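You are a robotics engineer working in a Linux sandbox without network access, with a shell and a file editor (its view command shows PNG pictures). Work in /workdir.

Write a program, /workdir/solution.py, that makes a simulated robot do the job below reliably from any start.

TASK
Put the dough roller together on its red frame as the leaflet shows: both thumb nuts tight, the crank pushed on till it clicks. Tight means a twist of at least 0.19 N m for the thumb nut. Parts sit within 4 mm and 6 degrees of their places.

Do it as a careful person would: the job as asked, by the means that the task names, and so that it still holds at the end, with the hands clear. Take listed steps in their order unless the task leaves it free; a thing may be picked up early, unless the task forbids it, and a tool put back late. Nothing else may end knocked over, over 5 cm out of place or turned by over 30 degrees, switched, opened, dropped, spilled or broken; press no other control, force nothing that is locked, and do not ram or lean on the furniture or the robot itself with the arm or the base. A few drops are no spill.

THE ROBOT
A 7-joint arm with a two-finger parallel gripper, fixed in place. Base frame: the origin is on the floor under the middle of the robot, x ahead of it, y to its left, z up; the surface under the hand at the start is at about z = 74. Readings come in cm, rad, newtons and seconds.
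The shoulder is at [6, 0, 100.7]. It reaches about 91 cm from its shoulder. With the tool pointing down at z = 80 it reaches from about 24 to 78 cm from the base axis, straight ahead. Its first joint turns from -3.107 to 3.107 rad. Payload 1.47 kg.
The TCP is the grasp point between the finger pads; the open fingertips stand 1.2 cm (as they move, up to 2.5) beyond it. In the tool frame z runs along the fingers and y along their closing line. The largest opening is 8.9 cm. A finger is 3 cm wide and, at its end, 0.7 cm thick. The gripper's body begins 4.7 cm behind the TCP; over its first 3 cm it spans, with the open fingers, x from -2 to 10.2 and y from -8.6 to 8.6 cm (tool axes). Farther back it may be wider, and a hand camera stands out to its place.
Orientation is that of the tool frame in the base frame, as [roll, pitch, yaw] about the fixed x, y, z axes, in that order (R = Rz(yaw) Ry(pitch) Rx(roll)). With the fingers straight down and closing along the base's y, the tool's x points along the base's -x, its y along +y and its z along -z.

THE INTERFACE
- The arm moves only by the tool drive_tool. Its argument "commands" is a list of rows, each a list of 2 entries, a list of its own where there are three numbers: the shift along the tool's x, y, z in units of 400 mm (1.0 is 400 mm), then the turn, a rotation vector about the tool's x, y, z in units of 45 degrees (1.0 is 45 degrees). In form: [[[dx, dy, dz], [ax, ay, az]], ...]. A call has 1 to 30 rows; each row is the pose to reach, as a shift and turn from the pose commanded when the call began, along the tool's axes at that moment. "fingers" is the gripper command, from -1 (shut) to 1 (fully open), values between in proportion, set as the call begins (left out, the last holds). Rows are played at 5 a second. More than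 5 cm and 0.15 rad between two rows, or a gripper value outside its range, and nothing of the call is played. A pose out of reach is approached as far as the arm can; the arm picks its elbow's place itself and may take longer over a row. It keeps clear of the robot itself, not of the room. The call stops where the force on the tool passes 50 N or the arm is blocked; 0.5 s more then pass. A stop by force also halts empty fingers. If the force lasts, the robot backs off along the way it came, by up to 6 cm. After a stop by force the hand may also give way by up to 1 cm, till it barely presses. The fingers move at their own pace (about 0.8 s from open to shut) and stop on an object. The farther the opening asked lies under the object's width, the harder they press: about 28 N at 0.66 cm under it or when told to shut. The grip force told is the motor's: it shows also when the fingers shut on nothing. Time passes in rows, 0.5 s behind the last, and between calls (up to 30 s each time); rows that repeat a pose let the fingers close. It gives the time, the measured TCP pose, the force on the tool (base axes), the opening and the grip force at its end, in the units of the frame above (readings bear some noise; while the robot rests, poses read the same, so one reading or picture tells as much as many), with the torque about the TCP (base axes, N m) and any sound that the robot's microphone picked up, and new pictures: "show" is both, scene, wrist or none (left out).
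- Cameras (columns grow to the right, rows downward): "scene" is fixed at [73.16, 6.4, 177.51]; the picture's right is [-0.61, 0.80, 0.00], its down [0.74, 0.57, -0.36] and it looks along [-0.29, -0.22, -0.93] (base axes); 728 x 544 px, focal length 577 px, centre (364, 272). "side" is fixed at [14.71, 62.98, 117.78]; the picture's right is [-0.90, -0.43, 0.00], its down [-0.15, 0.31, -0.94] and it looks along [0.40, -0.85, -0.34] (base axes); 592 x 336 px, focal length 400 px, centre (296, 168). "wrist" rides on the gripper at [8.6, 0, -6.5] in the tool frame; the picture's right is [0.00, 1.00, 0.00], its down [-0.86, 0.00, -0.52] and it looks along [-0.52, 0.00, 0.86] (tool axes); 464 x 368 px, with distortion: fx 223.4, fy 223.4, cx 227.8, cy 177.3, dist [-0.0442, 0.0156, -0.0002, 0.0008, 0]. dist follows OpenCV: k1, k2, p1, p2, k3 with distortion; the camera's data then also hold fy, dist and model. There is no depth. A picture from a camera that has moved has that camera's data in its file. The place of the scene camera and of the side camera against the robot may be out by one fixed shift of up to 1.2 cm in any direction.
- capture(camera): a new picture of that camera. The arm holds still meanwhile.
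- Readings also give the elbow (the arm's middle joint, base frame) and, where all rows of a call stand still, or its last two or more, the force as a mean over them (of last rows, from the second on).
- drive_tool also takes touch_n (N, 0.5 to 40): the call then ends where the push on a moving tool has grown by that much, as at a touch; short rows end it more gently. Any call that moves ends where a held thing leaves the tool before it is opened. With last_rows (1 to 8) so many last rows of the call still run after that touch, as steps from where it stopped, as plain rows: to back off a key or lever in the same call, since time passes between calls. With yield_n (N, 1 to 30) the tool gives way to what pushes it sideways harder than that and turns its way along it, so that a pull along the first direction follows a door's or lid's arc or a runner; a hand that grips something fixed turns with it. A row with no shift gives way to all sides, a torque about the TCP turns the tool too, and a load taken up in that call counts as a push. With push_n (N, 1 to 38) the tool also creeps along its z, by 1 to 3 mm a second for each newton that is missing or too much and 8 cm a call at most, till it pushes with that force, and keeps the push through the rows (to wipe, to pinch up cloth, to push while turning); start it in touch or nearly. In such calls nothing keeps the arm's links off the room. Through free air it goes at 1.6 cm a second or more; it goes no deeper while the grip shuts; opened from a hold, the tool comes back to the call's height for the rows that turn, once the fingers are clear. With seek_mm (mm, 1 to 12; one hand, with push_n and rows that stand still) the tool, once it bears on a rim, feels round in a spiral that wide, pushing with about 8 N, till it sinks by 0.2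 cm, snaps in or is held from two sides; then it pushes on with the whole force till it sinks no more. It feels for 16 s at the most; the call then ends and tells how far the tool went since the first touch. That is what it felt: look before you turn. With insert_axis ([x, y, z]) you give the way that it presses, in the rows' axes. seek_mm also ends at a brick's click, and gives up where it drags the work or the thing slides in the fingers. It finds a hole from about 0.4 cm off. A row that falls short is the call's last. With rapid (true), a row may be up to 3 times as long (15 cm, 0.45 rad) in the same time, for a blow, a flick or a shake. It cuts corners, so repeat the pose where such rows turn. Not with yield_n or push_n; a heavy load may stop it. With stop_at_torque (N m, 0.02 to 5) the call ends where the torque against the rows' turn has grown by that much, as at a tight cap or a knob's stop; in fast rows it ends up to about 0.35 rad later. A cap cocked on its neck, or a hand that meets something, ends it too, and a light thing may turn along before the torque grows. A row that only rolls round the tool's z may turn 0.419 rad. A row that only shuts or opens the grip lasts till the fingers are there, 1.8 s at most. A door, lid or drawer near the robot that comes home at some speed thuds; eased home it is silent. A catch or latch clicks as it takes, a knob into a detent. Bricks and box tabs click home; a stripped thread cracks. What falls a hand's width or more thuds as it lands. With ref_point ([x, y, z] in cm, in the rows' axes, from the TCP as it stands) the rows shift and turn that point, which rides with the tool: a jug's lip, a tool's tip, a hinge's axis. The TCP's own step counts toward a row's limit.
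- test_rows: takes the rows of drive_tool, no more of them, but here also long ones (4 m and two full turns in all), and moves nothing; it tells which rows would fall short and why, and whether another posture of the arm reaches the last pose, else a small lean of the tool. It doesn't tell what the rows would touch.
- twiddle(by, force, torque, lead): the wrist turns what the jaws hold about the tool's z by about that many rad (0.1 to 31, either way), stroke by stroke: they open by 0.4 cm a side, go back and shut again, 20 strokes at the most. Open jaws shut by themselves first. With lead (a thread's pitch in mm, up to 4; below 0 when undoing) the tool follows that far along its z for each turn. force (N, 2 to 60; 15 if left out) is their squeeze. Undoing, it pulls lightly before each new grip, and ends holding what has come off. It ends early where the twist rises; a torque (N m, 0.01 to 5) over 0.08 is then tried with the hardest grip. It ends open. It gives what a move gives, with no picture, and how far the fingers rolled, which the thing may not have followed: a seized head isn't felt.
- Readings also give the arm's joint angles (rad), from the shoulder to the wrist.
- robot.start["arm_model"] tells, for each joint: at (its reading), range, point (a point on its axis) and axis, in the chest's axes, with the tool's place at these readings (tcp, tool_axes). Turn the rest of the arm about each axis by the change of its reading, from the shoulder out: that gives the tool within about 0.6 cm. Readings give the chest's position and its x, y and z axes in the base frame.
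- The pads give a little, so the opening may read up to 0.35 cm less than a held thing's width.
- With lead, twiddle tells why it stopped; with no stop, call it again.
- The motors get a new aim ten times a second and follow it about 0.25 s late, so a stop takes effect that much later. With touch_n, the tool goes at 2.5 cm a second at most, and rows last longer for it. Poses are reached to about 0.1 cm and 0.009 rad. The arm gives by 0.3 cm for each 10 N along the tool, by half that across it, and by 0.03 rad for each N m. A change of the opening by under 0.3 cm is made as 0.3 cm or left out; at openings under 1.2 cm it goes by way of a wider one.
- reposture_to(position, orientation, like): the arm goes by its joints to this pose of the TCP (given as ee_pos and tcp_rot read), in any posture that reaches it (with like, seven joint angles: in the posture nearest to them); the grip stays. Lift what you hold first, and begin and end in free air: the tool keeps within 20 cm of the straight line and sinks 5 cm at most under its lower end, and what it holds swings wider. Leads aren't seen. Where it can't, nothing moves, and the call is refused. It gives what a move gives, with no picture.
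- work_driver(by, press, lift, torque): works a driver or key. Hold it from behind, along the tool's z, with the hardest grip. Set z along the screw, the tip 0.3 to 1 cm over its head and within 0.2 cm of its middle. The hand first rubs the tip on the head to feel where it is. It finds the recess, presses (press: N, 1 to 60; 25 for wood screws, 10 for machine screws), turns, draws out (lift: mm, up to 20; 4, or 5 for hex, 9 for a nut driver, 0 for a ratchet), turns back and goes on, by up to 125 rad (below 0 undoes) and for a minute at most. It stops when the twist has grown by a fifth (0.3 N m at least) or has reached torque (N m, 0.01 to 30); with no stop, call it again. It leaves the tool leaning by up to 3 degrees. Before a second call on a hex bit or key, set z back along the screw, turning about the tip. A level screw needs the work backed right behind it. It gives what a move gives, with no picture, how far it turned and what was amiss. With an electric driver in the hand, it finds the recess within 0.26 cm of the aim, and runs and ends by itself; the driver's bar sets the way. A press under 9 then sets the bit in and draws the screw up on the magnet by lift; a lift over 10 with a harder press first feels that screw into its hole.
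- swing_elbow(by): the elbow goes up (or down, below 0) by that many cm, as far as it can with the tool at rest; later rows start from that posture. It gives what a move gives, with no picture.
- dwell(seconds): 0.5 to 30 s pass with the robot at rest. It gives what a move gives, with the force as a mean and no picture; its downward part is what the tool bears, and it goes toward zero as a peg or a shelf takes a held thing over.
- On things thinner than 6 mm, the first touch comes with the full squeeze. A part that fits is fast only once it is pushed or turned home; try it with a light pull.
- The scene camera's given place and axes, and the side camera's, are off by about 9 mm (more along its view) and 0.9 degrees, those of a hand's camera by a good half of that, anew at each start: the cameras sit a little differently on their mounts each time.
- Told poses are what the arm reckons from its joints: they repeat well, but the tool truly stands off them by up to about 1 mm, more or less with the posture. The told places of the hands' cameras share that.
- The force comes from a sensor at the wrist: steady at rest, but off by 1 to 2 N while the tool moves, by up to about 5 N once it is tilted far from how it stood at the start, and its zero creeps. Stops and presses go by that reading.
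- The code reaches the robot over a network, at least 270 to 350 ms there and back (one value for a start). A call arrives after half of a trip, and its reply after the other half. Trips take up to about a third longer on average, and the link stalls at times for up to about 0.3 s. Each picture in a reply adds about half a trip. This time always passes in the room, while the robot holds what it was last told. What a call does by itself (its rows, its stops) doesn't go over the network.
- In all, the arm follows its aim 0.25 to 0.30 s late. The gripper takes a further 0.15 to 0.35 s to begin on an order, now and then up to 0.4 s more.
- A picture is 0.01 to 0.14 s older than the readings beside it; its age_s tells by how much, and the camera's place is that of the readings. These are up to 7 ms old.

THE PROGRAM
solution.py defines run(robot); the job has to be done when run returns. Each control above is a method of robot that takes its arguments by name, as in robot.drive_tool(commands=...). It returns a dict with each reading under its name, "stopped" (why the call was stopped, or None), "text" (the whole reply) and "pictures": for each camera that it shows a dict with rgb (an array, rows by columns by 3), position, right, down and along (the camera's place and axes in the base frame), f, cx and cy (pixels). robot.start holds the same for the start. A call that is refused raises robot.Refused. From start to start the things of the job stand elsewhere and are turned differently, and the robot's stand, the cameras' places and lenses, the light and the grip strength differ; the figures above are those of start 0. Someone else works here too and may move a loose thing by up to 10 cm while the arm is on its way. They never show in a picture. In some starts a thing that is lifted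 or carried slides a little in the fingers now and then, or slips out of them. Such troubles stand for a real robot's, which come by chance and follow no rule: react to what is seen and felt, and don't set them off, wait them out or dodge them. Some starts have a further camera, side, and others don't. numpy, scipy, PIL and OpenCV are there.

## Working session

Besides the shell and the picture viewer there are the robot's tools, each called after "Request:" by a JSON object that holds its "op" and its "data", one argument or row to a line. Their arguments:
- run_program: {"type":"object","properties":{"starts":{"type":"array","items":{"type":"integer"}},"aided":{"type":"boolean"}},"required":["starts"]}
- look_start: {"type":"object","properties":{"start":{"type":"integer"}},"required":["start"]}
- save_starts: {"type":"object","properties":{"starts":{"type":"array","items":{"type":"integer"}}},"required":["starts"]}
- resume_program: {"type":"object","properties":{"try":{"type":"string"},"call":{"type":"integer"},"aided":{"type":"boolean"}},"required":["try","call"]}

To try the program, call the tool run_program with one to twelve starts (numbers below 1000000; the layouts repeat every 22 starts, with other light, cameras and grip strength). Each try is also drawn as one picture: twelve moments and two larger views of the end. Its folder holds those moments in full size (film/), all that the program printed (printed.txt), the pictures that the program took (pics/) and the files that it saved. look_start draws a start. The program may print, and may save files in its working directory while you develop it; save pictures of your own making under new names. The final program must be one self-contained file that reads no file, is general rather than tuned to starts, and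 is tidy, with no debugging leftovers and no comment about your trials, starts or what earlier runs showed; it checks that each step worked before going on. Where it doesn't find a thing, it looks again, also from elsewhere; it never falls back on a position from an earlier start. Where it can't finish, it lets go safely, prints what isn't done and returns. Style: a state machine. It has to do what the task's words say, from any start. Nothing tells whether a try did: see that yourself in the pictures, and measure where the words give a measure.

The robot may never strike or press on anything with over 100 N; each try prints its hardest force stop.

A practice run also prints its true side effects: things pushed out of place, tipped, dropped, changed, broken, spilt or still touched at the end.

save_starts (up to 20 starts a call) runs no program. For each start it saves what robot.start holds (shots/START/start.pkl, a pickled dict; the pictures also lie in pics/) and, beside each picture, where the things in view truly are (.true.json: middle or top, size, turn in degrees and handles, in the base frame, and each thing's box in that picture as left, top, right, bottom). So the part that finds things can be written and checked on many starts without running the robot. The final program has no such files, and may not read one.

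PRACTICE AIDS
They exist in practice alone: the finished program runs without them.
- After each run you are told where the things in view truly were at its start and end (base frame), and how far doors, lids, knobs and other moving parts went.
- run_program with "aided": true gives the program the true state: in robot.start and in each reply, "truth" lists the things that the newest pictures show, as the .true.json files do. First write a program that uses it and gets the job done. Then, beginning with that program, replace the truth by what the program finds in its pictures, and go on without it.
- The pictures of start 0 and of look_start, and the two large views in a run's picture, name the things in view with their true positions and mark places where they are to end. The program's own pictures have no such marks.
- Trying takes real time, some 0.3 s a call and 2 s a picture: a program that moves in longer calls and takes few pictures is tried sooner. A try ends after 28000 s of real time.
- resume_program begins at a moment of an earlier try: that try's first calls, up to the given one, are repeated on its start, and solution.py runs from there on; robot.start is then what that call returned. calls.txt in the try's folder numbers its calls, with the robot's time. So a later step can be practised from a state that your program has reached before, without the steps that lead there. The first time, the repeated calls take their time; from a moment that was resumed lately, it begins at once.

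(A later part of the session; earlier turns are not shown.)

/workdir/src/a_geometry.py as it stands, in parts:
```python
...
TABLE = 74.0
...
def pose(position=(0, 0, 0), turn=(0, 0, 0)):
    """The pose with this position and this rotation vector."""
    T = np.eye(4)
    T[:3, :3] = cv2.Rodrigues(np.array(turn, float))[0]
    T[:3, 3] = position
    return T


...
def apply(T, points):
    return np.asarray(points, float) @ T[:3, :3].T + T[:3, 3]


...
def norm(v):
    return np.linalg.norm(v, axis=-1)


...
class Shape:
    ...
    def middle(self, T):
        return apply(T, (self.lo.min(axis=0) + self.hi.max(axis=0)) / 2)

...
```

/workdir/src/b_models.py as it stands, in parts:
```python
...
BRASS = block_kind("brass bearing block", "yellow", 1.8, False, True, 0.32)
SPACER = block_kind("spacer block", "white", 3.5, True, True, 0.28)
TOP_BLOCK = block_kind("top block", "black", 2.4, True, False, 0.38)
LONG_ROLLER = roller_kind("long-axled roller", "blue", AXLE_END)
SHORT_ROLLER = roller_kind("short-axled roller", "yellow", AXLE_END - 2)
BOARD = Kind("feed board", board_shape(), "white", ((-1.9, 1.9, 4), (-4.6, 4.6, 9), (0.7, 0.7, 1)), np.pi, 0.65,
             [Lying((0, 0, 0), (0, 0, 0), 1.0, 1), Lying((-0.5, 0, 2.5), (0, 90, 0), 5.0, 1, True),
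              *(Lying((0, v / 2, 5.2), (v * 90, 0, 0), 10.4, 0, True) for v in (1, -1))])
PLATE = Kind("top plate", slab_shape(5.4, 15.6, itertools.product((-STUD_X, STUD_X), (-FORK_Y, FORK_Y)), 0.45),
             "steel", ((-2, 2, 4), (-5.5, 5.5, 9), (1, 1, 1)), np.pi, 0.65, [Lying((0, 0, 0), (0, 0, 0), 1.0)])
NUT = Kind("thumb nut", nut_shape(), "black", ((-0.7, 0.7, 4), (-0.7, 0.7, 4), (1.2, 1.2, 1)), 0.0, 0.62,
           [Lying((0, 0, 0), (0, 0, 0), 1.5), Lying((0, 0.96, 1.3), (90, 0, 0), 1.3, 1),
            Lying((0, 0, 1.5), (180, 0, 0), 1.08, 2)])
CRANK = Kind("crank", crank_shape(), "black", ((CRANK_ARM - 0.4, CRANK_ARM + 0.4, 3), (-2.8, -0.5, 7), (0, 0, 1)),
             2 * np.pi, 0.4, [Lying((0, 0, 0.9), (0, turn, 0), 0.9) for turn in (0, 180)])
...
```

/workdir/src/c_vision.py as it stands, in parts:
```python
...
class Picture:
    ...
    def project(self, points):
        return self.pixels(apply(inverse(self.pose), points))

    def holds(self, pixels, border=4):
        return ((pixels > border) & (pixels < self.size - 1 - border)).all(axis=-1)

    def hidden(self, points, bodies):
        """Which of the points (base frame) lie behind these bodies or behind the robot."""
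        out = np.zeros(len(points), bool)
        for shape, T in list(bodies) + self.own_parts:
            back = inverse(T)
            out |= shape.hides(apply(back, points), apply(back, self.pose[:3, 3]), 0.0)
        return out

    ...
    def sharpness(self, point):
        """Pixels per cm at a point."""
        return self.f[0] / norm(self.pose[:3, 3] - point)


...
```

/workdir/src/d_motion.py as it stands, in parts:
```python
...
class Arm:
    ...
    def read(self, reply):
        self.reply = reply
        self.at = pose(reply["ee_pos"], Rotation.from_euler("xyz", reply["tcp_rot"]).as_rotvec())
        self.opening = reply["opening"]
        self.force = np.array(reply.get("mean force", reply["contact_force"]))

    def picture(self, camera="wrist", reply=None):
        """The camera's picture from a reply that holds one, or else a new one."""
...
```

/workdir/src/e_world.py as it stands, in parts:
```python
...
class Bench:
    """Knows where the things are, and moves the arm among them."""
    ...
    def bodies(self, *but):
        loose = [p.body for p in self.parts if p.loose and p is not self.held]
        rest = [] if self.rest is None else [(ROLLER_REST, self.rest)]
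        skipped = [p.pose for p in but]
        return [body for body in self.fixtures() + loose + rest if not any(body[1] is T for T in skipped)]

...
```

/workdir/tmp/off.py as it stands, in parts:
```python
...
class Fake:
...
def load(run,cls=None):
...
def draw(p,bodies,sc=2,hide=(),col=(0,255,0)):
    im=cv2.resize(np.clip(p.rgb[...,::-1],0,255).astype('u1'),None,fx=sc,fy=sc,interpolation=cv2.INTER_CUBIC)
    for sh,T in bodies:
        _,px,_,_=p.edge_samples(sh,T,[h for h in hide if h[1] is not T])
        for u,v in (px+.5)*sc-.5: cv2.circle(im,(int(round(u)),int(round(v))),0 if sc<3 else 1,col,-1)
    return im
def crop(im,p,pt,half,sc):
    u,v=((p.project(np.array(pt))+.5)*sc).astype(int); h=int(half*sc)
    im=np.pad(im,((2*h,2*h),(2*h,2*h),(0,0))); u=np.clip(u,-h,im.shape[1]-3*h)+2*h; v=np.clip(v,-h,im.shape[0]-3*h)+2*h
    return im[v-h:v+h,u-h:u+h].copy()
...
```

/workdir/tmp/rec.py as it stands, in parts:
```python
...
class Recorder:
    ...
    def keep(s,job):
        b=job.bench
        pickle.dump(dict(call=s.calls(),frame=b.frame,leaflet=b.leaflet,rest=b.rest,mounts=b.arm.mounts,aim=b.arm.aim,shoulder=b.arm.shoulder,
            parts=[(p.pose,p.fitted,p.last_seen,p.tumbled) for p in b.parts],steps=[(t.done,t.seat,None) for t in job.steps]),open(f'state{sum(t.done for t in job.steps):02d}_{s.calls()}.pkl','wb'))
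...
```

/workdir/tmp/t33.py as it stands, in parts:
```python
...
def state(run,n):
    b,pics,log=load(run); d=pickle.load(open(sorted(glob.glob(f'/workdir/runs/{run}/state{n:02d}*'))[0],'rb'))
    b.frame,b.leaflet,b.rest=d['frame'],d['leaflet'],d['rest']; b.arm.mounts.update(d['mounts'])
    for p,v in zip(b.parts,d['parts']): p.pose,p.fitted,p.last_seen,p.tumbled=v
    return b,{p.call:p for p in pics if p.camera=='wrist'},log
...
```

View /workdir/tmp/m.jpg

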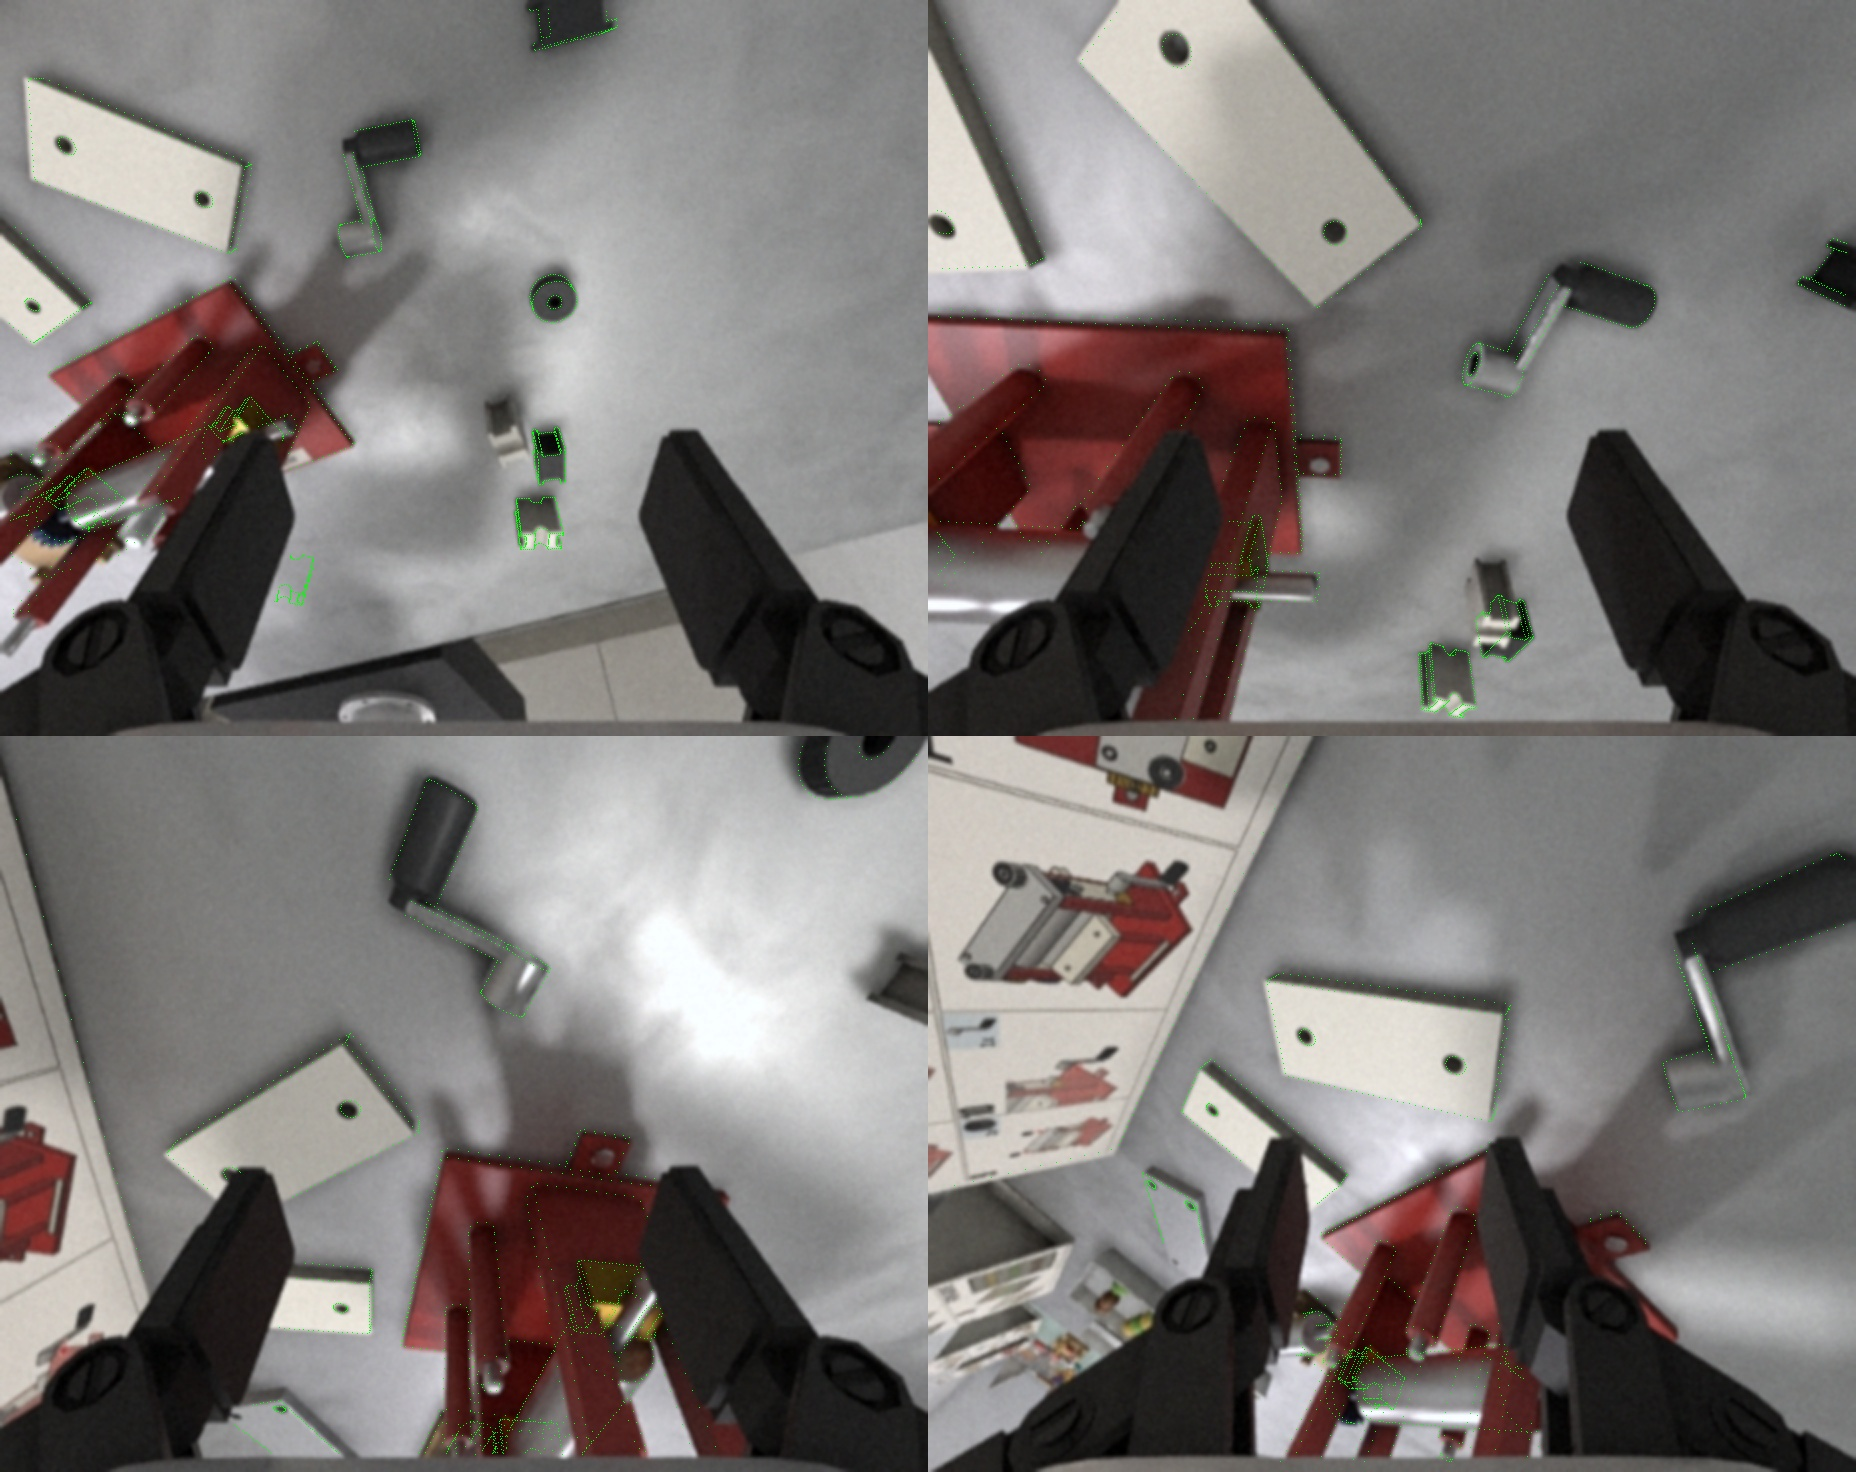

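```bash
cd /workdir; grep -nE "crank" runs/021_start55/out.txt | cut -c1-200 | head -20; grep -nE "DROP|TRUTH F|FAILED|setback|drag|lost at" runs/021_start57/out.txt | cut -c1-200; ls runs/021_start57 | grep state; cat > tmp/t41.py <<'E'
from t33 import *
def show(run,n,ids,name='m.jpg',pt=None,half=70,sc=3):
    b,W,log=state(run,n); ims=[]
    for k in ids:
        k=min(j for j in W if j>=k)
        im=draw(W[k],[],sc if pt is not None else 2)
        if pt is not None: im=crop(im,W[k],apply(b.frame,pt),half,sc)
        cv2.putText(im,str(k),(5,20),0,.7,(0,255,255),2); ims.append(im)
    return ims
def sheet(ims,c=4):
    while len(ims)%c: ims.append(0*ims[0])
    cv2.imwrite('/workdir/tmp/m.jpg',np.vstack([np.hstack(ims[k:k+c]) for k in range(0,len(ims),c)]))
E
```

```text
153:Not done: spacer block, short-axled roller, top block, top block, feed board, feed board, top plate, thumb nut, thumb nut, crank
266:crank # 519 t 1971.7 fit [-30.  69.  83. 104.   0.   0.] 3.2
267:TRUTH take crank [([7.5, -18.8, 0.9], -15.0, 90, [6.2, 1.8, 5.2])]
269:DROP crank 6 18 [ -0.  -13.6  12.3]
272:  find crank 0.68 [([64.2, -21.0, 74.9], 0, '', 0.68), ([63.0, -20.7, 75.6], 0, '', 0.68)]
273:  find crank 0.00 [([67.1, -21.1, 83.6], 1, 't', 0.4), ([62.2, -22.6, 74.9], 1, '', 0.38)]
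274:  find crank 0.00 [([47.6, -22.1, 88.8], 0, '', 0.41), ([62.8, -20.4, 74.9], 0, '', 0.35)]
275:  find crank 0.58 [([65.1, -18.4, 75.6], 0, '', 0.58), ([67.8, -21.1, 83.4], 1, '', 0.58)]
276:  find crank 0.00 [([64.1, -18.3, 74.5], 0, 't', 0.35), ([64.6, -18.8, 75.6], 0, '', 0.31)]
277:  find crank 0.56 [([58.1, -8.8, 83.4], 1, '', 0.56), ([58.0, -8.8, 83.4], 1, '', 0.54)]
278:  find crank 0.00 [([60.3, -13.1, 83.4], 1, '', 0.37), ([60.3, -13.1, 83.4], 1, '', 0.36)]
279:  find crank 0.00 [([19.9, -13.0, 74.9], 0, '', 0.47), ([19.9, -14.9, 74.9], 1, '', 0.25)]
280:  find crank 0.00 [([19.2, -3.7, 73.9], 0, 't', 0.25), ([53.2, -14.8, 83.4], 0, '', 0.25)]
281:  find crank 0.00 [([79.9, -34.7, 74.9], 0, '', 0.45), ([79.0, -32.3, 74.9], 1, '', 0.42)]
282:  find crank 0.58 [([78.3, -32.3, 74.9], 1, '', 0.58), ([79.9, -34.7, 74.9], 0, '', 0.43)]
283:  find crank 0.00 [([79.7, -34.5, 74.9], 0, '', 0.48), ([78.7, -32.5, 76.0], 1, 't', 0.44)]
284:  find crank 0.00 [([19.7, -30.3, 74.9], 1, '', 0.26), ([31.4, -73.6, 74.9], 1, '', 0.12)]
285:  find crank 0.00 [([20.9, -40.9, 74.9], 0, '', 0.23), ([18.6, -41.5, 72.5], 1, 't', 0.17)]
286:  find crank 0.68 [([72.8, 32.0, 74.9], 1, '', 0.68), ([75.4, 32.2, 74.9], 0, '', 0.36)]
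287:  find crank 0.00 [([70.7, 30.9, 74.9], 1, '', 0.22), ([73.0, 33.6, 74.9], 0, '', 0.21)]
3:DROP brass bearing block 3 17 [ -0.8 -15.6  14.6]
4:setback: the part has left the fingers
5:  lost at [ -0.9 -15.6  14.7] # 14
17:DROP brass bearing block 15 18 [ 0.1  6.6 13.6]
18:setback: the part has left the fingers
19:  lost at [ 0.1  6.6 13.7] # 39
22:setback: the brass bearing block is not on its seat
41:DROP long-axled roller 10 20 [-7.5  0.2 17.8]
42:setback: the part has left the fingers
43:  lost at [-7.6  0.2 17.8] # 89
59:setback: the long-axled roller is not to be seen
74:setback: the long-axled roller is not to be seen
76:TRUTH FAILED long-axled roller [([-5.6, 7.1, 6.9], 18.0, 53, [3.4, 3.4, 18.7])]
77:FAILED long-axled roller
82:DROP feed board 24 33 [-7.3 -0.1 14.1]
83:setback: the part has left the fingers
84:  lost at [-7.3 -0.1 14.1] # 154
93:setback: there is no way to take the feed board
95:setback: there is no way to take the feed board
97:TRUTH FAILED feed board [([-31.8, 7.5, 2.5], 152.0, 90, [10.4, 5.0, 1.0]), ([16.2, -32.6, 0.5], -130.0, 0, [10.4, 5.0, 1.0])]
98:FAILED feed board
103:DROP feed board 16 33 [12.7 -6.6 14.4]
104:setback: the part has left the fingers
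105:  lost at [12.7 -6.3 14.2] # 191
118:setback: the feed board does not go on its pin
127:DROP top plate 21 22 [-0.   0.  15.3]
128:setback: the part has left the fingers
129:  lost at [-0.  -0.  15.3] # 240
134:DROP thumb nut 16 23 [ 2.  -6.6 17. ]
135:setback: the part has left the fingers
136:  lost at [ 2.  -6.7 17. ] # 251
139:setback: the thumb nut is not on its seat
143:  drag [ 11.3 -15.9   4.2] [ 18.2 -19.9   4.2] [-13.  63.  78. 283.   3. -12.] [0. 0. 1.] # 260
144:  dragged [-5.53  3.31 -0.1 ] [-0.1  0.   2.6] stopped in row 5: the force on the tool changed by as much as was asked; the commanded pose now lies on the row's line, as far along as the tool got
150:setback: the fingers did not get hold of the thumb nut
177:setback: the thumb nut is not to be seen
197:setback: the thumb nut is not to be seen
199:FAILED thumb nut
202:DROP thumb nut 26 31 [-2.1  6.6 16.3]
203:setback: the part has left the fingers
204:  lost at [-2.1  6.6 16.3] # 361
207:setback: the thumb nut is not on its seat
229:setback: the thumb nut is not to be seen
state01_31.pkl
state02_81.pkl
state11_232.pkl
state12_243.pkl
state14_444.pkl
```

```bash
cd /workdir/tmp; sed -n 134,232p ../runs/021_start57/out.txt | cut -c1-190 | grep -v "0.00 \[" ; sed -n 42,50p ../runs/021_start57/out.txt | cut -c1-190; cat > t42.py <<'E'
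from t41 import *
def best(run,n,lo,hi,pt,count):
    b,W,log=state(run,n); P=apply(b.frame,pt)
    ks=[k for k in W if lo<=k<=hi and W[k].holds(W[k].project(P),25) and not W[k].hidden(P[None],[])[0]]
    ks=sorted(ks,key=lambda k:-W[k].sharpness(P))[:count]; print(run,ks); return ks
ims=[]
for run,n,lo,hi,pt,half in (('021_start55',13,525,700,(22.3,-19.5,2),50),('021_start57',2,90,140,(-5.6,7.1,6.9),110),('021_start57',12,270,360,(13,41.4,1),50),('021_start54',13,309,323,(-7.2,-24,1),40)):
    ks=best(run,n,lo,hi,pt,4)
    row=[cv2.resize(i,(440,440)) for i in show(run,n,ks,pt=pt,half=half,sc=4)]
    ims+=row+[np.zeros((440,440,3),'u1')]*(4-len(row))
sheet(ims)
E
python3 t42.py
```

```text
DROP thumb nut 16 23 [ 2.  -6.6 17. ]
setback: the part has left the fingers
  lost at [ 2.  -6.7 17. ] # 251
  seated [ 0.03  0.12 -0.08] [-1.6  1.   0. ] sure 0.05
  seated [-0.37  0.22  0.15] [ 0.2  0.4 -0. ] sure 0.04
setback: the thumb nut is not on its seat
  find thumb nut 0.92 [([67.6, -13.5, 74.8], 2, '', 0.92), ([67.6, -13.3, 74.8], 0, '', 0.86)]
  find thumb nut 0.86 [([67.5, -13.5, 74.8], 2, '', 0.86), ([68.5, -9.2, 75.3], 1, '', 0.48)]
  find thumb nut 0.86 [([67.5, -13.5, 74.8], 2, '', 0.86), ([67.5, -13.6, 74.8], 0, '', 0.44)]
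  drag [ 11.3 -15.9   4.2] [ 18.2 -19.9   4.2] [-13.  63.  78. 283.   3. -12.] [0. 0. 1.] # 260
  dragged [-5.53  3.31 -0.1 ] [-0.1  0.   2.6] stopped in row 5: the force on the tool changed by as much as was asked; the commanded pose now lies on the row's line, as far along as the too
  find thumb nut 0.87 [([68.6, -14.1, 74.8], 2, '', 0.87), ([68.8, -14.1, 74.8], 0, '', 0.49)]
thumb nut # 267 t 1274.0 move [-13.  64.  84. 103.  -3.  12.] 3.6
  see top block moved 0.42 sure 0.11
  find top block 1.37 [([67.8, -9.5, 75.2], 0, '', 1.37), ([67.8, -11.7, 75.2], 0, '', 0.38)]
TRUTH take thumb nut [([5.9, -27.3, 0.7], 122.0, 0, [2.6, 2.5, 1.5]), ([11.8, -15.3, 0.7], 4.0, 180, [2.6, 2.5, 1.5]), ([12.9, -15.9, 0.7], 4.0, 180, [2.6, 2.5, 1.5])]
setback: the fingers did not get hold of the thumb nut
thumb nut # 273 t 1295.0 move [-12.  64.  83. 267.  -2. -28.] 3.6
  see thumb nut moved 0.40 sure 0.92
  took [ 0.03 -0.03] sure 0.76 w 2.48
  hold [-0.02  0.    0.17] [-0.   1.4 -0. ] sure 0.69 w 2.48
  find thumb nut 0.71 [([55.7, -20.0, 75.2], 1, '', 0.71), ([55.8, -19.7, 74.8], 0, '', 0.54)]
  find thumb nut 0.64 [([55.7, -20.0, 74.8], 0, '', 0.64), ([56.2, -19.6, 75.3], 1, '', 0.6)]
  find thumb nut 0.84 [([55.6, -20.0, 75.3], 1, '', 0.84), ([55.5, -19.5, 74.8], 0, '', 0.38)]
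  find thumb nut 0.76 [([55.8, -19.5, 75.3], 1, '', 0.76), ([55.8, -19.7, 74.8], 0, '', 0.53)]
  find thumb nut 0.76 [([55.8, -19.5, 75.3], 1, '', 0.76), ([55.8, -19.2, 75.4], 0, 't', 0.69)]
  find thumb nut 0.90 [([55.6, -20.0, 75.3], 1, '', 0.9), ([55.6, -20.2, 74.8], 0, '', 0.41)]
  find thumb nut 0.90 [([55.6, -20.0, 75.3], 1, '', 0.9), ([55.6, -20.2, 74.8], 0, '', 0.41)]
setback: the thumb nut is not to be seen
  find thumb nut 0.58 [([55.8, -20.1, 74.8], 0, '', 0.58), ([56.1, -21.7, 74.8], 0, '', 0.46)]
  find thumb nut 0.58 [([55.6, -19.8, 74.9], 0, 't', 0.58), ([55.6, -19.8, 74.9], 0, 't', 0.57)]
  find thumb nut 0.67 [([55.9, -19.6, 75.3], 1, '', 0.67), ([55.8, -19.6, 75.3], 1, '', 0.55)]
  find thumb nut 0.76 [([55.6, -19.4, 75.1], 1, 't', 0.76), ([55.7, -19.5, 75.1], 0, 't', 0.75)]
  find thumb nut 0.67 [([55.9, -19.5, 75.1], 0, 't', 0.67), ([55.6, -19.9, 75.4], 1, '', 0.64)]
setback: the thumb nut is not to be seen
Not done: thumb nut, thumb nut
FAILED thumb nut
thumb nut # 353 t 1643.9 fit [-25.  61.  83. 175.   0.   0.] 4.1
  took [-0.01  0.17] sure 0.64 w 2.56
DROP thumb nut 26 31 [-2.1  6.6 16.3]
setback: the part has left the fingers
  lost at [-2.1  6.6 16.3] # 361
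  seated [ 0.29 -0.35 -0.23] [ 0.9 -0.4 -0. ] sure 0.07
  seated [ 0.28 -0.33 -0.41] [-0.2 -1.4 -0. ] sure 0.06
setback: the thumb nut is not on its seat
  find thumb nut 0.58 [([55.9, -19.8, 74.8], 0, '', 0.58), ([50.8, 12.8, 76.1], 1, '', 0.37)]
  find thumb nut 1.05 [([55.7, -19.9, 75.3], 1, '', 1.05), ([55.9, -19.7, 74.8], 0, '', 0.57)]
  find thumb nut 0.64 [([55.5, -20.0, 74.8], 0, '', 0.64), ([66.4, -3.1, 75.4], 0, '', 0.34)]
  find thumb nut 0.65 [([68.7, 43.3, 75.3], 1, '', 0.65), ([69.0, 43.3, 74.8], 0, '', 0.51)]
  find thumb nut 0.66 [([68.7, 43.2, 75.3], 1, '', 0.66), ([68.7, 43.2, 75.2], 1, '', 0.56)]
  find thumb nut 0.97 [([55.8, -19.5, 75.3], 1, '', 0.97), ([55.4, -20.5, 74.8], 0, '', 0.44)]
  find thumb nut 0.81 [([55.6, -20.0, 75.3], 1, '', 0.81), ([55.6, -19.5, 74.8], 0, '', 0.38)]
setback: the thumb nut is not to be seen
  find thumb nut 0.65 [([55.8, -20.0, 74.8], 0, '', 0.65), ([56.2, -21.7, 74.8], 0, '', 0.41)]
  find thumb nut 0.73 [([55.6, -19.9, 75.2], 1, '', 0.73), ([55.7, -19.9, 74.8], 0, '', 0.41)]
setback: the part has left the fingers
  lost at [-7.6  0.2 17.8] # 89
  find long-axle 0.00 [([48.4, 23.9, 76.4], 0, '', 0.55), ([48.7, 23.7, 76.4], 0, '', 0.41)]
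  find long-axle 0.00 [([49.9, 7.0, 75.6], 1, '', 0.28), ([50.1, 7.0, 76.4], 0, '', 0.23)]
  find long-axle 0.00 [([47.3, 4.1, 77.1], 0, '', 0.1), ([47.0, 4.6, 76.3], 0, '', 0.09)]
  find long-axle 0.00 [([47.0, 4.6, 76.3], 0, '', 0.13), ([46.6, 3.5, 77.1], 0, '', 0.09)]
  find long-axle 0.00 []
  find long-axle 0.00 []
  find long-axle 0.00 [([47.2, 25.7, 77.2], 0, '', 0.22), ([47.1, 25.1, 76.4], 0, '', 0.21)]
021_start55 [549, 584, 578, 588]
021_start57 [94, 106, 102, 92]
021_start57 [352, 320, 318, 350]
021_start54 [314, 311, 316, 323]
```

View /workdir/tmp/m.jpg

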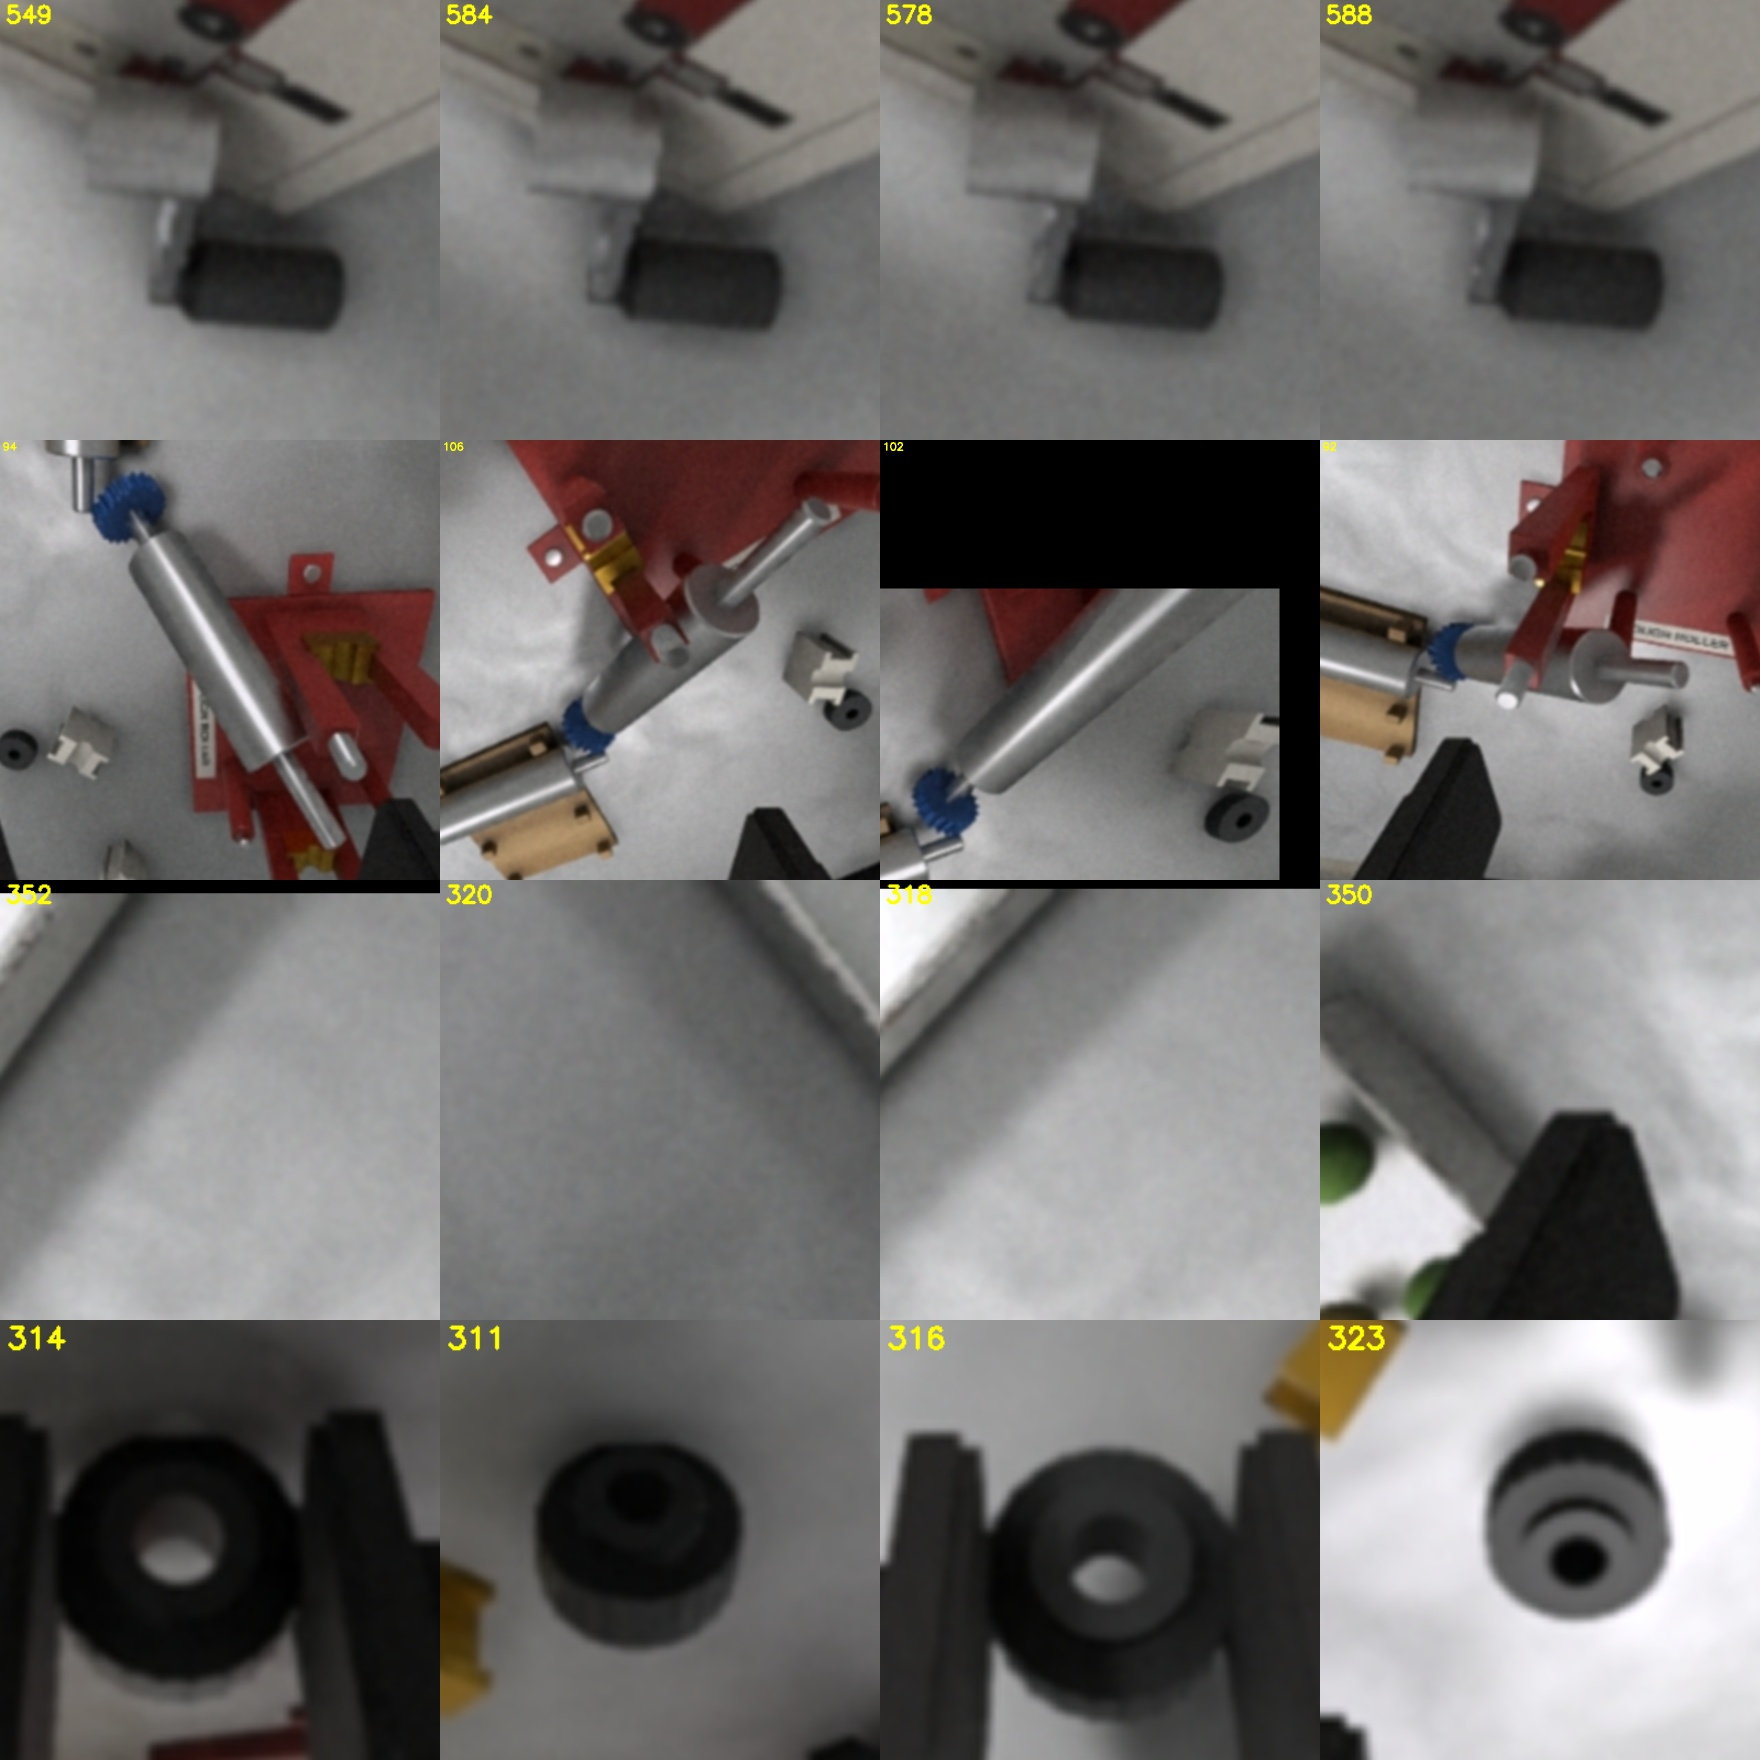

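```bash
cd /workdir/tmp; sed -n 153,177p ../runs/021_start57/out.txt | cut -c1-190; cat > t42.py <<'E'
from t41 import *
b,W,log=state('021_start57',12)
for p in b.parts: print(p.kind.name,p.fitted,None if p.pose is None else p.pose[:3,3].round(1))
ks=[k for k in sorted(W) if k>278][:8]; print(ks)
P=np.array([55.7,-20,75])
ims=[cv2.resize(crop(draw(W[k],b.bodies(),4),W[k],P,60,4),(440,440)) for k in ks]
sheet(ims)
E
python3 t42.py
```

```text
  took [ 0.03 -0.03] sure 0.76 w 2.48
  hold [-0.02  0.    0.17] [-0.   1.4 -0. ] sure 0.69 w 2.48
  find thumb nut 0.00 [([55.6, -19.7, 74.9], 0, 't', 0.46), ([55.6, -19.9, 74.8], 0, '', 0.42)]
  find thumb nut 0.00 [([52.9, -6.3, 83.8], 1, '', 0.49), ([55.8, -19.7, 74.8], 0, '', 0.42)]
  find thumb nut 0.71 [([55.7, -20.0, 75.2], 1, '', 0.71), ([55.8, -19.7, 74.8], 0, '', 0.54)]
  find thumb nut 0.00 [([55.6, -19.7, 74.8], 0, 't', 0.45), ([55.8, -19.8, 74.8], 0, '', 0.43)]
  find thumb nut 0.64 [([55.7, -20.0, 74.8], 0, '', 0.64), ([56.2, -19.6, 75.3], 1, '', 0.6)]
  find thumb nut 0.00 [([55.6, -19.7, 74.7], 0, 't', 0.45), ([55.8, -20.0, 74.8], 0, '', 0.43)]
  find thumb nut 0.00 [([55.6, -19.8, 74.9], 0, 't', 0.53), ([55.8, -19.7, 75.1], 1, '', 0.47)]
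  find thumb nut 0.00 [([79.6, -20.5, 75.3], 1, '', 0.08), ([80.6, -19.0, 75.3], 1, '', -0.04)]
  find thumb nut 0.84 [([55.6, -20.0, 75.3], 1, '', 0.84), ([55.5, -19.5, 74.8], 0, '', 0.38)]
  find thumb nut 0.00 [([55.6, -19.7, 74.8], 0, 't', 0.48), ([55.7, -19.7, 74.8], 0, '', 0.43)]
  find thumb nut 0.76 [([55.8, -19.5, 75.3], 1, '', 0.76), ([55.8, -19.7, 74.8], 0, '', 0.53)]
  find thumb nut 0.00 [([55.7, -19.7, 74.8], 0, 't', 0.46), ([55.8, -20.0, 74.8], 0, '', 0.43)]
  find thumb nut 0.76 [([55.8, -19.5, 75.3], 1, '', 0.76), ([55.8, -19.2, 75.4], 0, 't', 0.69)]
  find thumb nut 0.00 [([55.7, -19.7, 74.9], 0, 't', 0.5), ([55.7, -19.7, 74.8], 0, '', 0.45)]
  find thumb nut 0.90 [([55.6, -20.0, 75.3], 1, '', 0.9), ([55.6, -20.2, 74.8], 0, '', 0.41)]
  find thumb nut 0.00 [([55.6, -19.7, 74.9], 0, 't', 0.46), ([55.7, -19.7, 74.8], 0, '', 0.4)]
  find thumb nut 0.90 [([55.6, -20.0, 75.3], 1, '', 0.9), ([55.6, -20.2, 74.8], 0, '', 0.41)]
  find thumb nut 0.00 [([55.8, -19.8, 74.8], 0, '', 0.46), ([55.6, -19.7, 74.8], 0, 't', 0.46)]
  find thumb nut 0.00 [([58.8, 49.5, 74.8], 0, '', 0.28), ([59.6, 12.9, 75.4], 0, '', 0.08)]
  find thumb nut 0.00 [([47.5, 49.7, 75.6], 0, 't', 0.24), ([50.7, 45.1, 74.8], 0, '', 0.2)]
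  find thumb nut 0.00 [([18.2, 24.7, 74.8], 0, '', 0.25), ([47.8, 15.1, 76.1], 1, '', 0.12)]
  find thumb nut 0.00 [([18.3, 20.6, 74.8], 0, '', 0.15), ([47.0, 14.6, 74.8], 2, '', 0.13)]
setback: the thumb nut is not to be seen
long-axled roller True [  0.   0. -50.]
short-axled roller False [45.3 22.4 76.4]
top plate True [55.7  1.6 86.9]
feed board True [60.1  1.7 81.5]
feed board True [24.1  9.7 76.5]
crank False [ 64.1 -16.1  74.9]
brass bearing block True [55.8 -4.9 79.2]
spacer block False [ 42.9 -11.2  74. ]
top block False [ 43.9 -16.6  74. ]
thumb nut False [ 61.6 -25.4  74. ]
brass bearing block True [55.7  8.3 79.2]
spacer block False [41.7  1.2 74. ]
top block False [ 67.2 -10.6  74. ]
thumb nut False [37.   0.3 74. ]
[280, 282, 287, 288, 289, 290, 291, 292]
```

View /workdir/tmp/m.jpg

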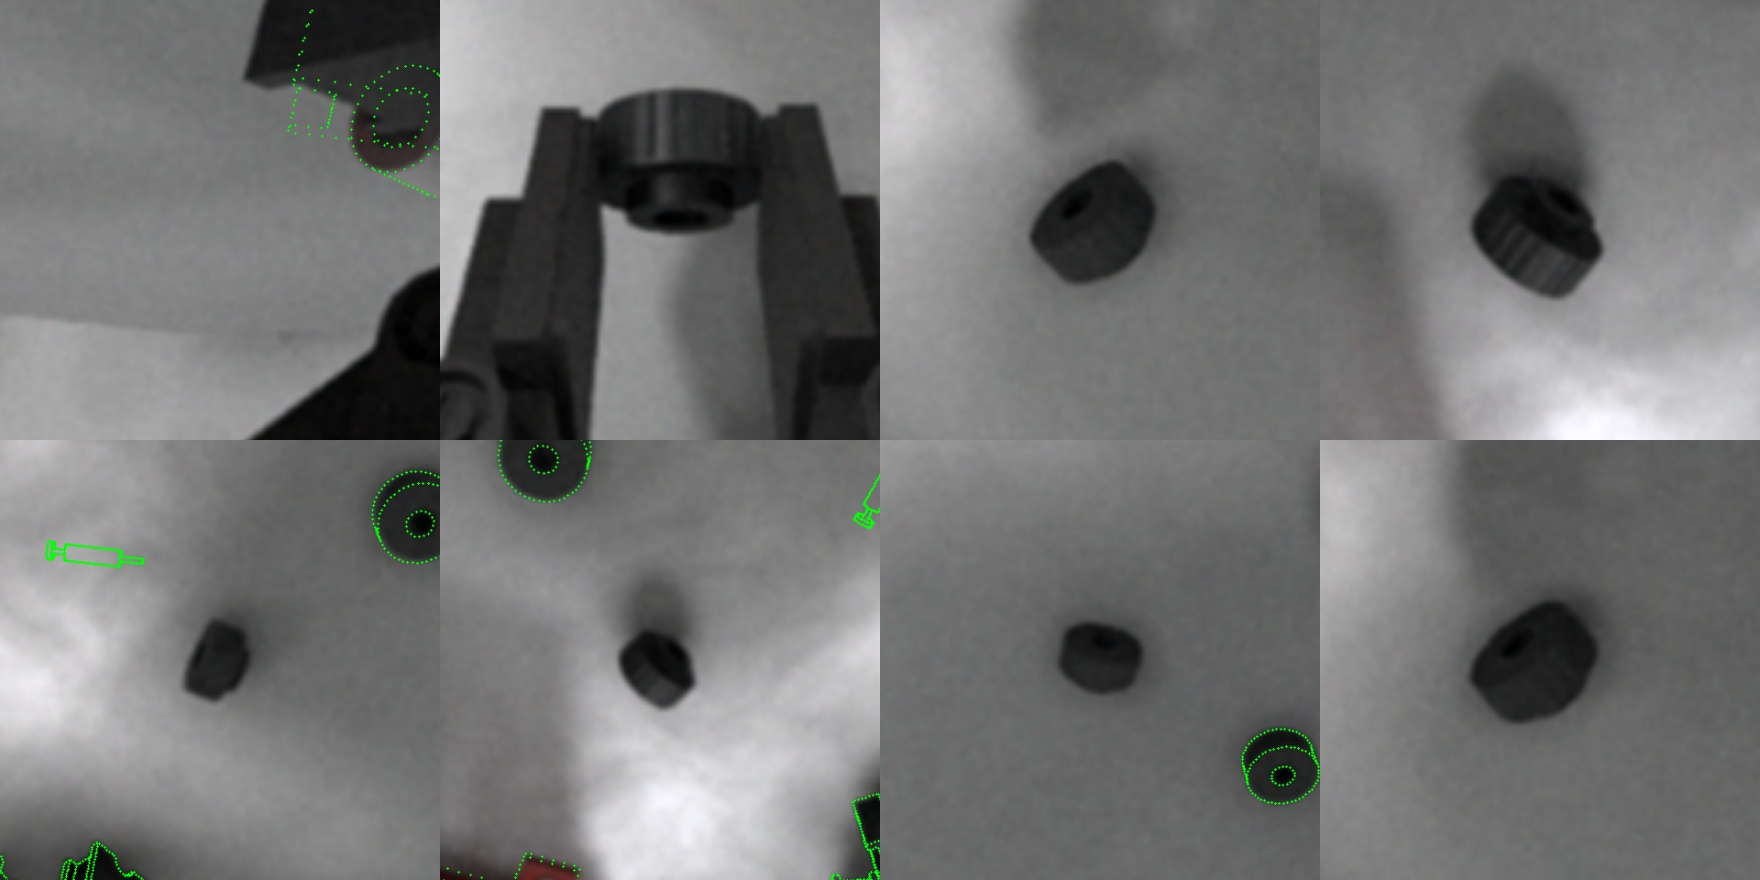

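```bash
cd /workdir/tmp; ls ../runs | tr '\n' ' '; nproc; cat > cases.py <<'E'
from t33 import *
import os,re
KINDS={k.name:k for k in (BRASS,SPACER,TOP_BLOCK,LONG_ROLLER,SHORT_ROLLER,BOARD,PLATE,NUT,CRANK)}
def meet(p,q):
    a,u,c,v=p.pose[:3,3],p.pose[:3,2],q.pose[:3,3],q.pose[:3,2]
    (s,t),*_=np.linalg.lstsq(np.c_[u,-v],c-a,rcond=None); return (a+s*u+c+t*v)/2,norm(a+s*u-c-t*v),s
def build(run):
    b,pics,log=load(run); W={p.call:p for p in pics if p.camera=='wrist'}
    states=sorted((pickle.load(open(f,'rb')) for f in glob.glob(f'/workdir/runs/{run}/state*')),key=lambda d:d['call'])
    if not states: return []
    b.arm.mounts.update(states[0]['mounts']); out=[]; ks=sorted(W)
    ncall=np.cumsum([l[0]!='capture' for l in log])
    for i,j in zip(ks,ks[1:]):
        if i<8 or j-i>3 or min(log[i-1][2].get('opening',0),log[j-1][2].get('opening',0))<8.5 or 'truth' not in log[j-1][2]: continue
        P,miss,s=meet(W[i],W[j])
        if miss>1.5 or not 10<s<42 or P[2]<TABLE-1: continue
        d=([d for d in states if d['call']<=ncall[i-1]] or [None])[-1]; first=d is None; d=d or states[0]
        tr=log[i-1][2]['truth']+log[j-1][2]['truth']; tr=list({(t['name'],tuple(np.round(t['centre']))):t for t in tr if t['name'] in KINDS}.values())
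        kinds=[p.kind for p in b.parts]; parts=[]; left=list(tr)
        for k,v in zip(kinds,d['parts']):
            T=v[0]; m=None if T is None else next((t for t in left if t['name']==k.name and norm(k.shape.middle(T)-t['centre'])<1.3),None)
            if m: left.remove(m)
            parts.append([T,v[1] and not (first and not m),bool(m)])
        for t in left:
            k=KINDS[t['name']]; c=np.array(t['centre']); dist=norm((c-P)[:2])
            if dist>22: continue
            free=[n for n,(kk,v) in enumerate(zip(kinds,parts)) if kk is k and not v[1] and not v[2]]
            if not free: continue
            close=s<0.6*norm(k.shape.hi.max(0)-k.shape.lo.min(0))+15.5 or abs(s-30)>3.5
            if close and dist>9: continue
            ps=[[None if (not v[2] and not v[1] and (kk is k or v[0] is None or any(p.holds(p.project(v[0][:3,3]),40) and not p.hidden(v[0][None,:3,3],[])[0] for p in (W[i],W[j])))) else v[0],v[1]] for kk,v in zip(kinds,parts)]
            out.append(dict(run=run,calls=(i,j),P=P,close=close,truth=t,n=free[0],parts=ps,frame=d['frame'],leaflet=d['leaflet'],rest=d['rest'],mounts=d['mounts']))
    return out
CACHE={}
def stage(c):
    if c['run'] not in CACHE:
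        CACHE.clear(); b,pics,log=load(c['run']); CACHE[c['run']]=b,{p.call:p for p in pics if p.camera=='wrist'}
    b,W=CACHE[c['run']]; b.frame,b.leaflet,b.rest=c['frame'],c['leaflet'],c['rest']; b.arm.mounts.update(c['mounts'])
    for p,v in zip(b.parts,c['parts']): p.pose,p.fitted=v
    return b,b.parts[c['n']],[W[k] for k in c['calls']]
if __name__=='__main__':
    from multiprocessing import Pool
    runs=[r for r in sorted(os.listdir('/workdir/runs')) if r[:3] in ('017','021')]
    cs=sum(Pool(4).map(build,runs),[]); keep=[]; seen={}
    for c in cs:
        key=(c['run'],c['truth']['name'],tuple(np.round(c['truth']['centre'])),c['close']); seen[key]=seen.get(key,0)+1
        if seen[key]<=2: keep.append(c)
    pickle.dump(keep,open('cases.pkl','wb')); print(len(cs),len(keep),sum(c['close'] for c in keep))
    from collections import Counter; print(Counter((c['truth']['name'],c['close']) for c in keep))
E
time python3 cases.py
```

```text
002_start1 004_start0 005_start0 006_start11 007_start11 008_start11 009_start0 009_start1 009_start2 009_start3 009_start4 009_start5 010_start16 010_start19 010_start21 010_start3 011_start0 011_start1 011_start16 011_start21 012_start0 012_start1 012_start2 012_start4 013_start0 013_start16 013_start2 013_start5 014_start0 014_start16 014_start2 014_start5 015_start0 015_start16 015_start2 015_start5 016_start2 017_start28 017_start29 017_start38 017_start41 018_start30 018_start31 018_start38 018_start41 019_start44 019_start45 019_start46 019_start47 019_start48 019_start49 019_start50 019_start51 020_start44 020_start48 021_start54 021_start55 021_start56 021_start57 2
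Still running in the background as job /tmp/bash_jobs.1000/bec381815e08 (pid 6693).
```

```bash
ps aux --sort=-%cpu | head -8 | cut -c1-150; free -g; kill -- -$(cat /tmp/bash_jobs.1000/bec381815e08/pid)
```

```text
USER       PID %CPU %MEM    VSZ   RSS TTY      STAT START   TIME COMMAND
root         1  0.3  0.3  66748 14080 ?        S<Ll Dec23   3:34 /process_api --firecracker-init --addr 0.0.0.0:2024 --max-ws-buffer-size 32768 --bloc
root        53  0.0  0.0      0     0 ?        S    Dec23   0:20 [kswapd0]
               total        used        free      shared  buff/cache   available
Mem:               3           0           3           0           0           3
Swap:              0           0           0
```

```bash
cd /workdir/tmp; python3 - <<'E'
s=open('cases.py').read()
s=s.replace("def meet(p,q):","""class Lazy(dict):
    def __init__(s,b,log): s.b,s.log,s.keys_=b,log,[i+1 for i,l in enumerate(log) if 'wrist' in l[2].get('pictures',{})]
    def __missing__(s,k):
        if len(s)>12: s.clear()
        s.b.arm.read(next(l[2] for l in s.log[k-1::-1] if 'ee_pos' in l[2])); p=s[k]=s.b.arm.picture('wrist',s.log[k-1][2]); p.call=k; return p
def lazy(run):
    st,log=pickle.load(open(f'/workdir/runs/{run}/log.pkl','rb')); b=Bench(Fake(st)); return b,Lazy(b,log),log
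def meet(p,q):""")
s=s.replace("b,pics,log=load(run); W={p.call:p for p in pics if p.camera=='wrist'}\n","b,W,log=lazy(run)\n").replace("ks=sorted(W)","ks=W.keys_")
s=s.replace("""def stage(c):
    if c['run'] not in CACHE:
        CACHE.clear(); b,pics,log=load(c['run']); CACHE[c['run']]=b,{p.call:p for p in pics if p.camera=='wrist'}
""","""def stage(c):
    if c['run'] not in CACHE:
        CACHE.clear(); CACHE[c['run']]=lazy(c['run'])[:2]
""").replace("Pool(4).map(","map(").replace("    from multiprocessing import Pool\n","")
open('cases.py','w').write(s)
E
time timeout 400 python3 cases.py
```

```text
177 77 54
Counter({('thumb nut', np.True_): 17, ('feed board', np.True_): 14, ('brass bearing block', np.True_): 11, ('feed board', np.False_): 9, ('thumb nut', np.False_): 5, ('top block', np.True_): 4, ('top plate', np.True_): 3, ('crank', np.True_): 3, ('brass bearing block', np.False_): 2, ('spacer block', np.False_): 2, ('crank', np.False_): 2, ('long-axled roller', np.False_): 2, ('spacer block', np.True_): 1, ('top plate', np.False_): 1, ('long-axled roller', np.True_): 1})
real	0m20.747s
user	0m17.222s
sys	0m3.347s
```

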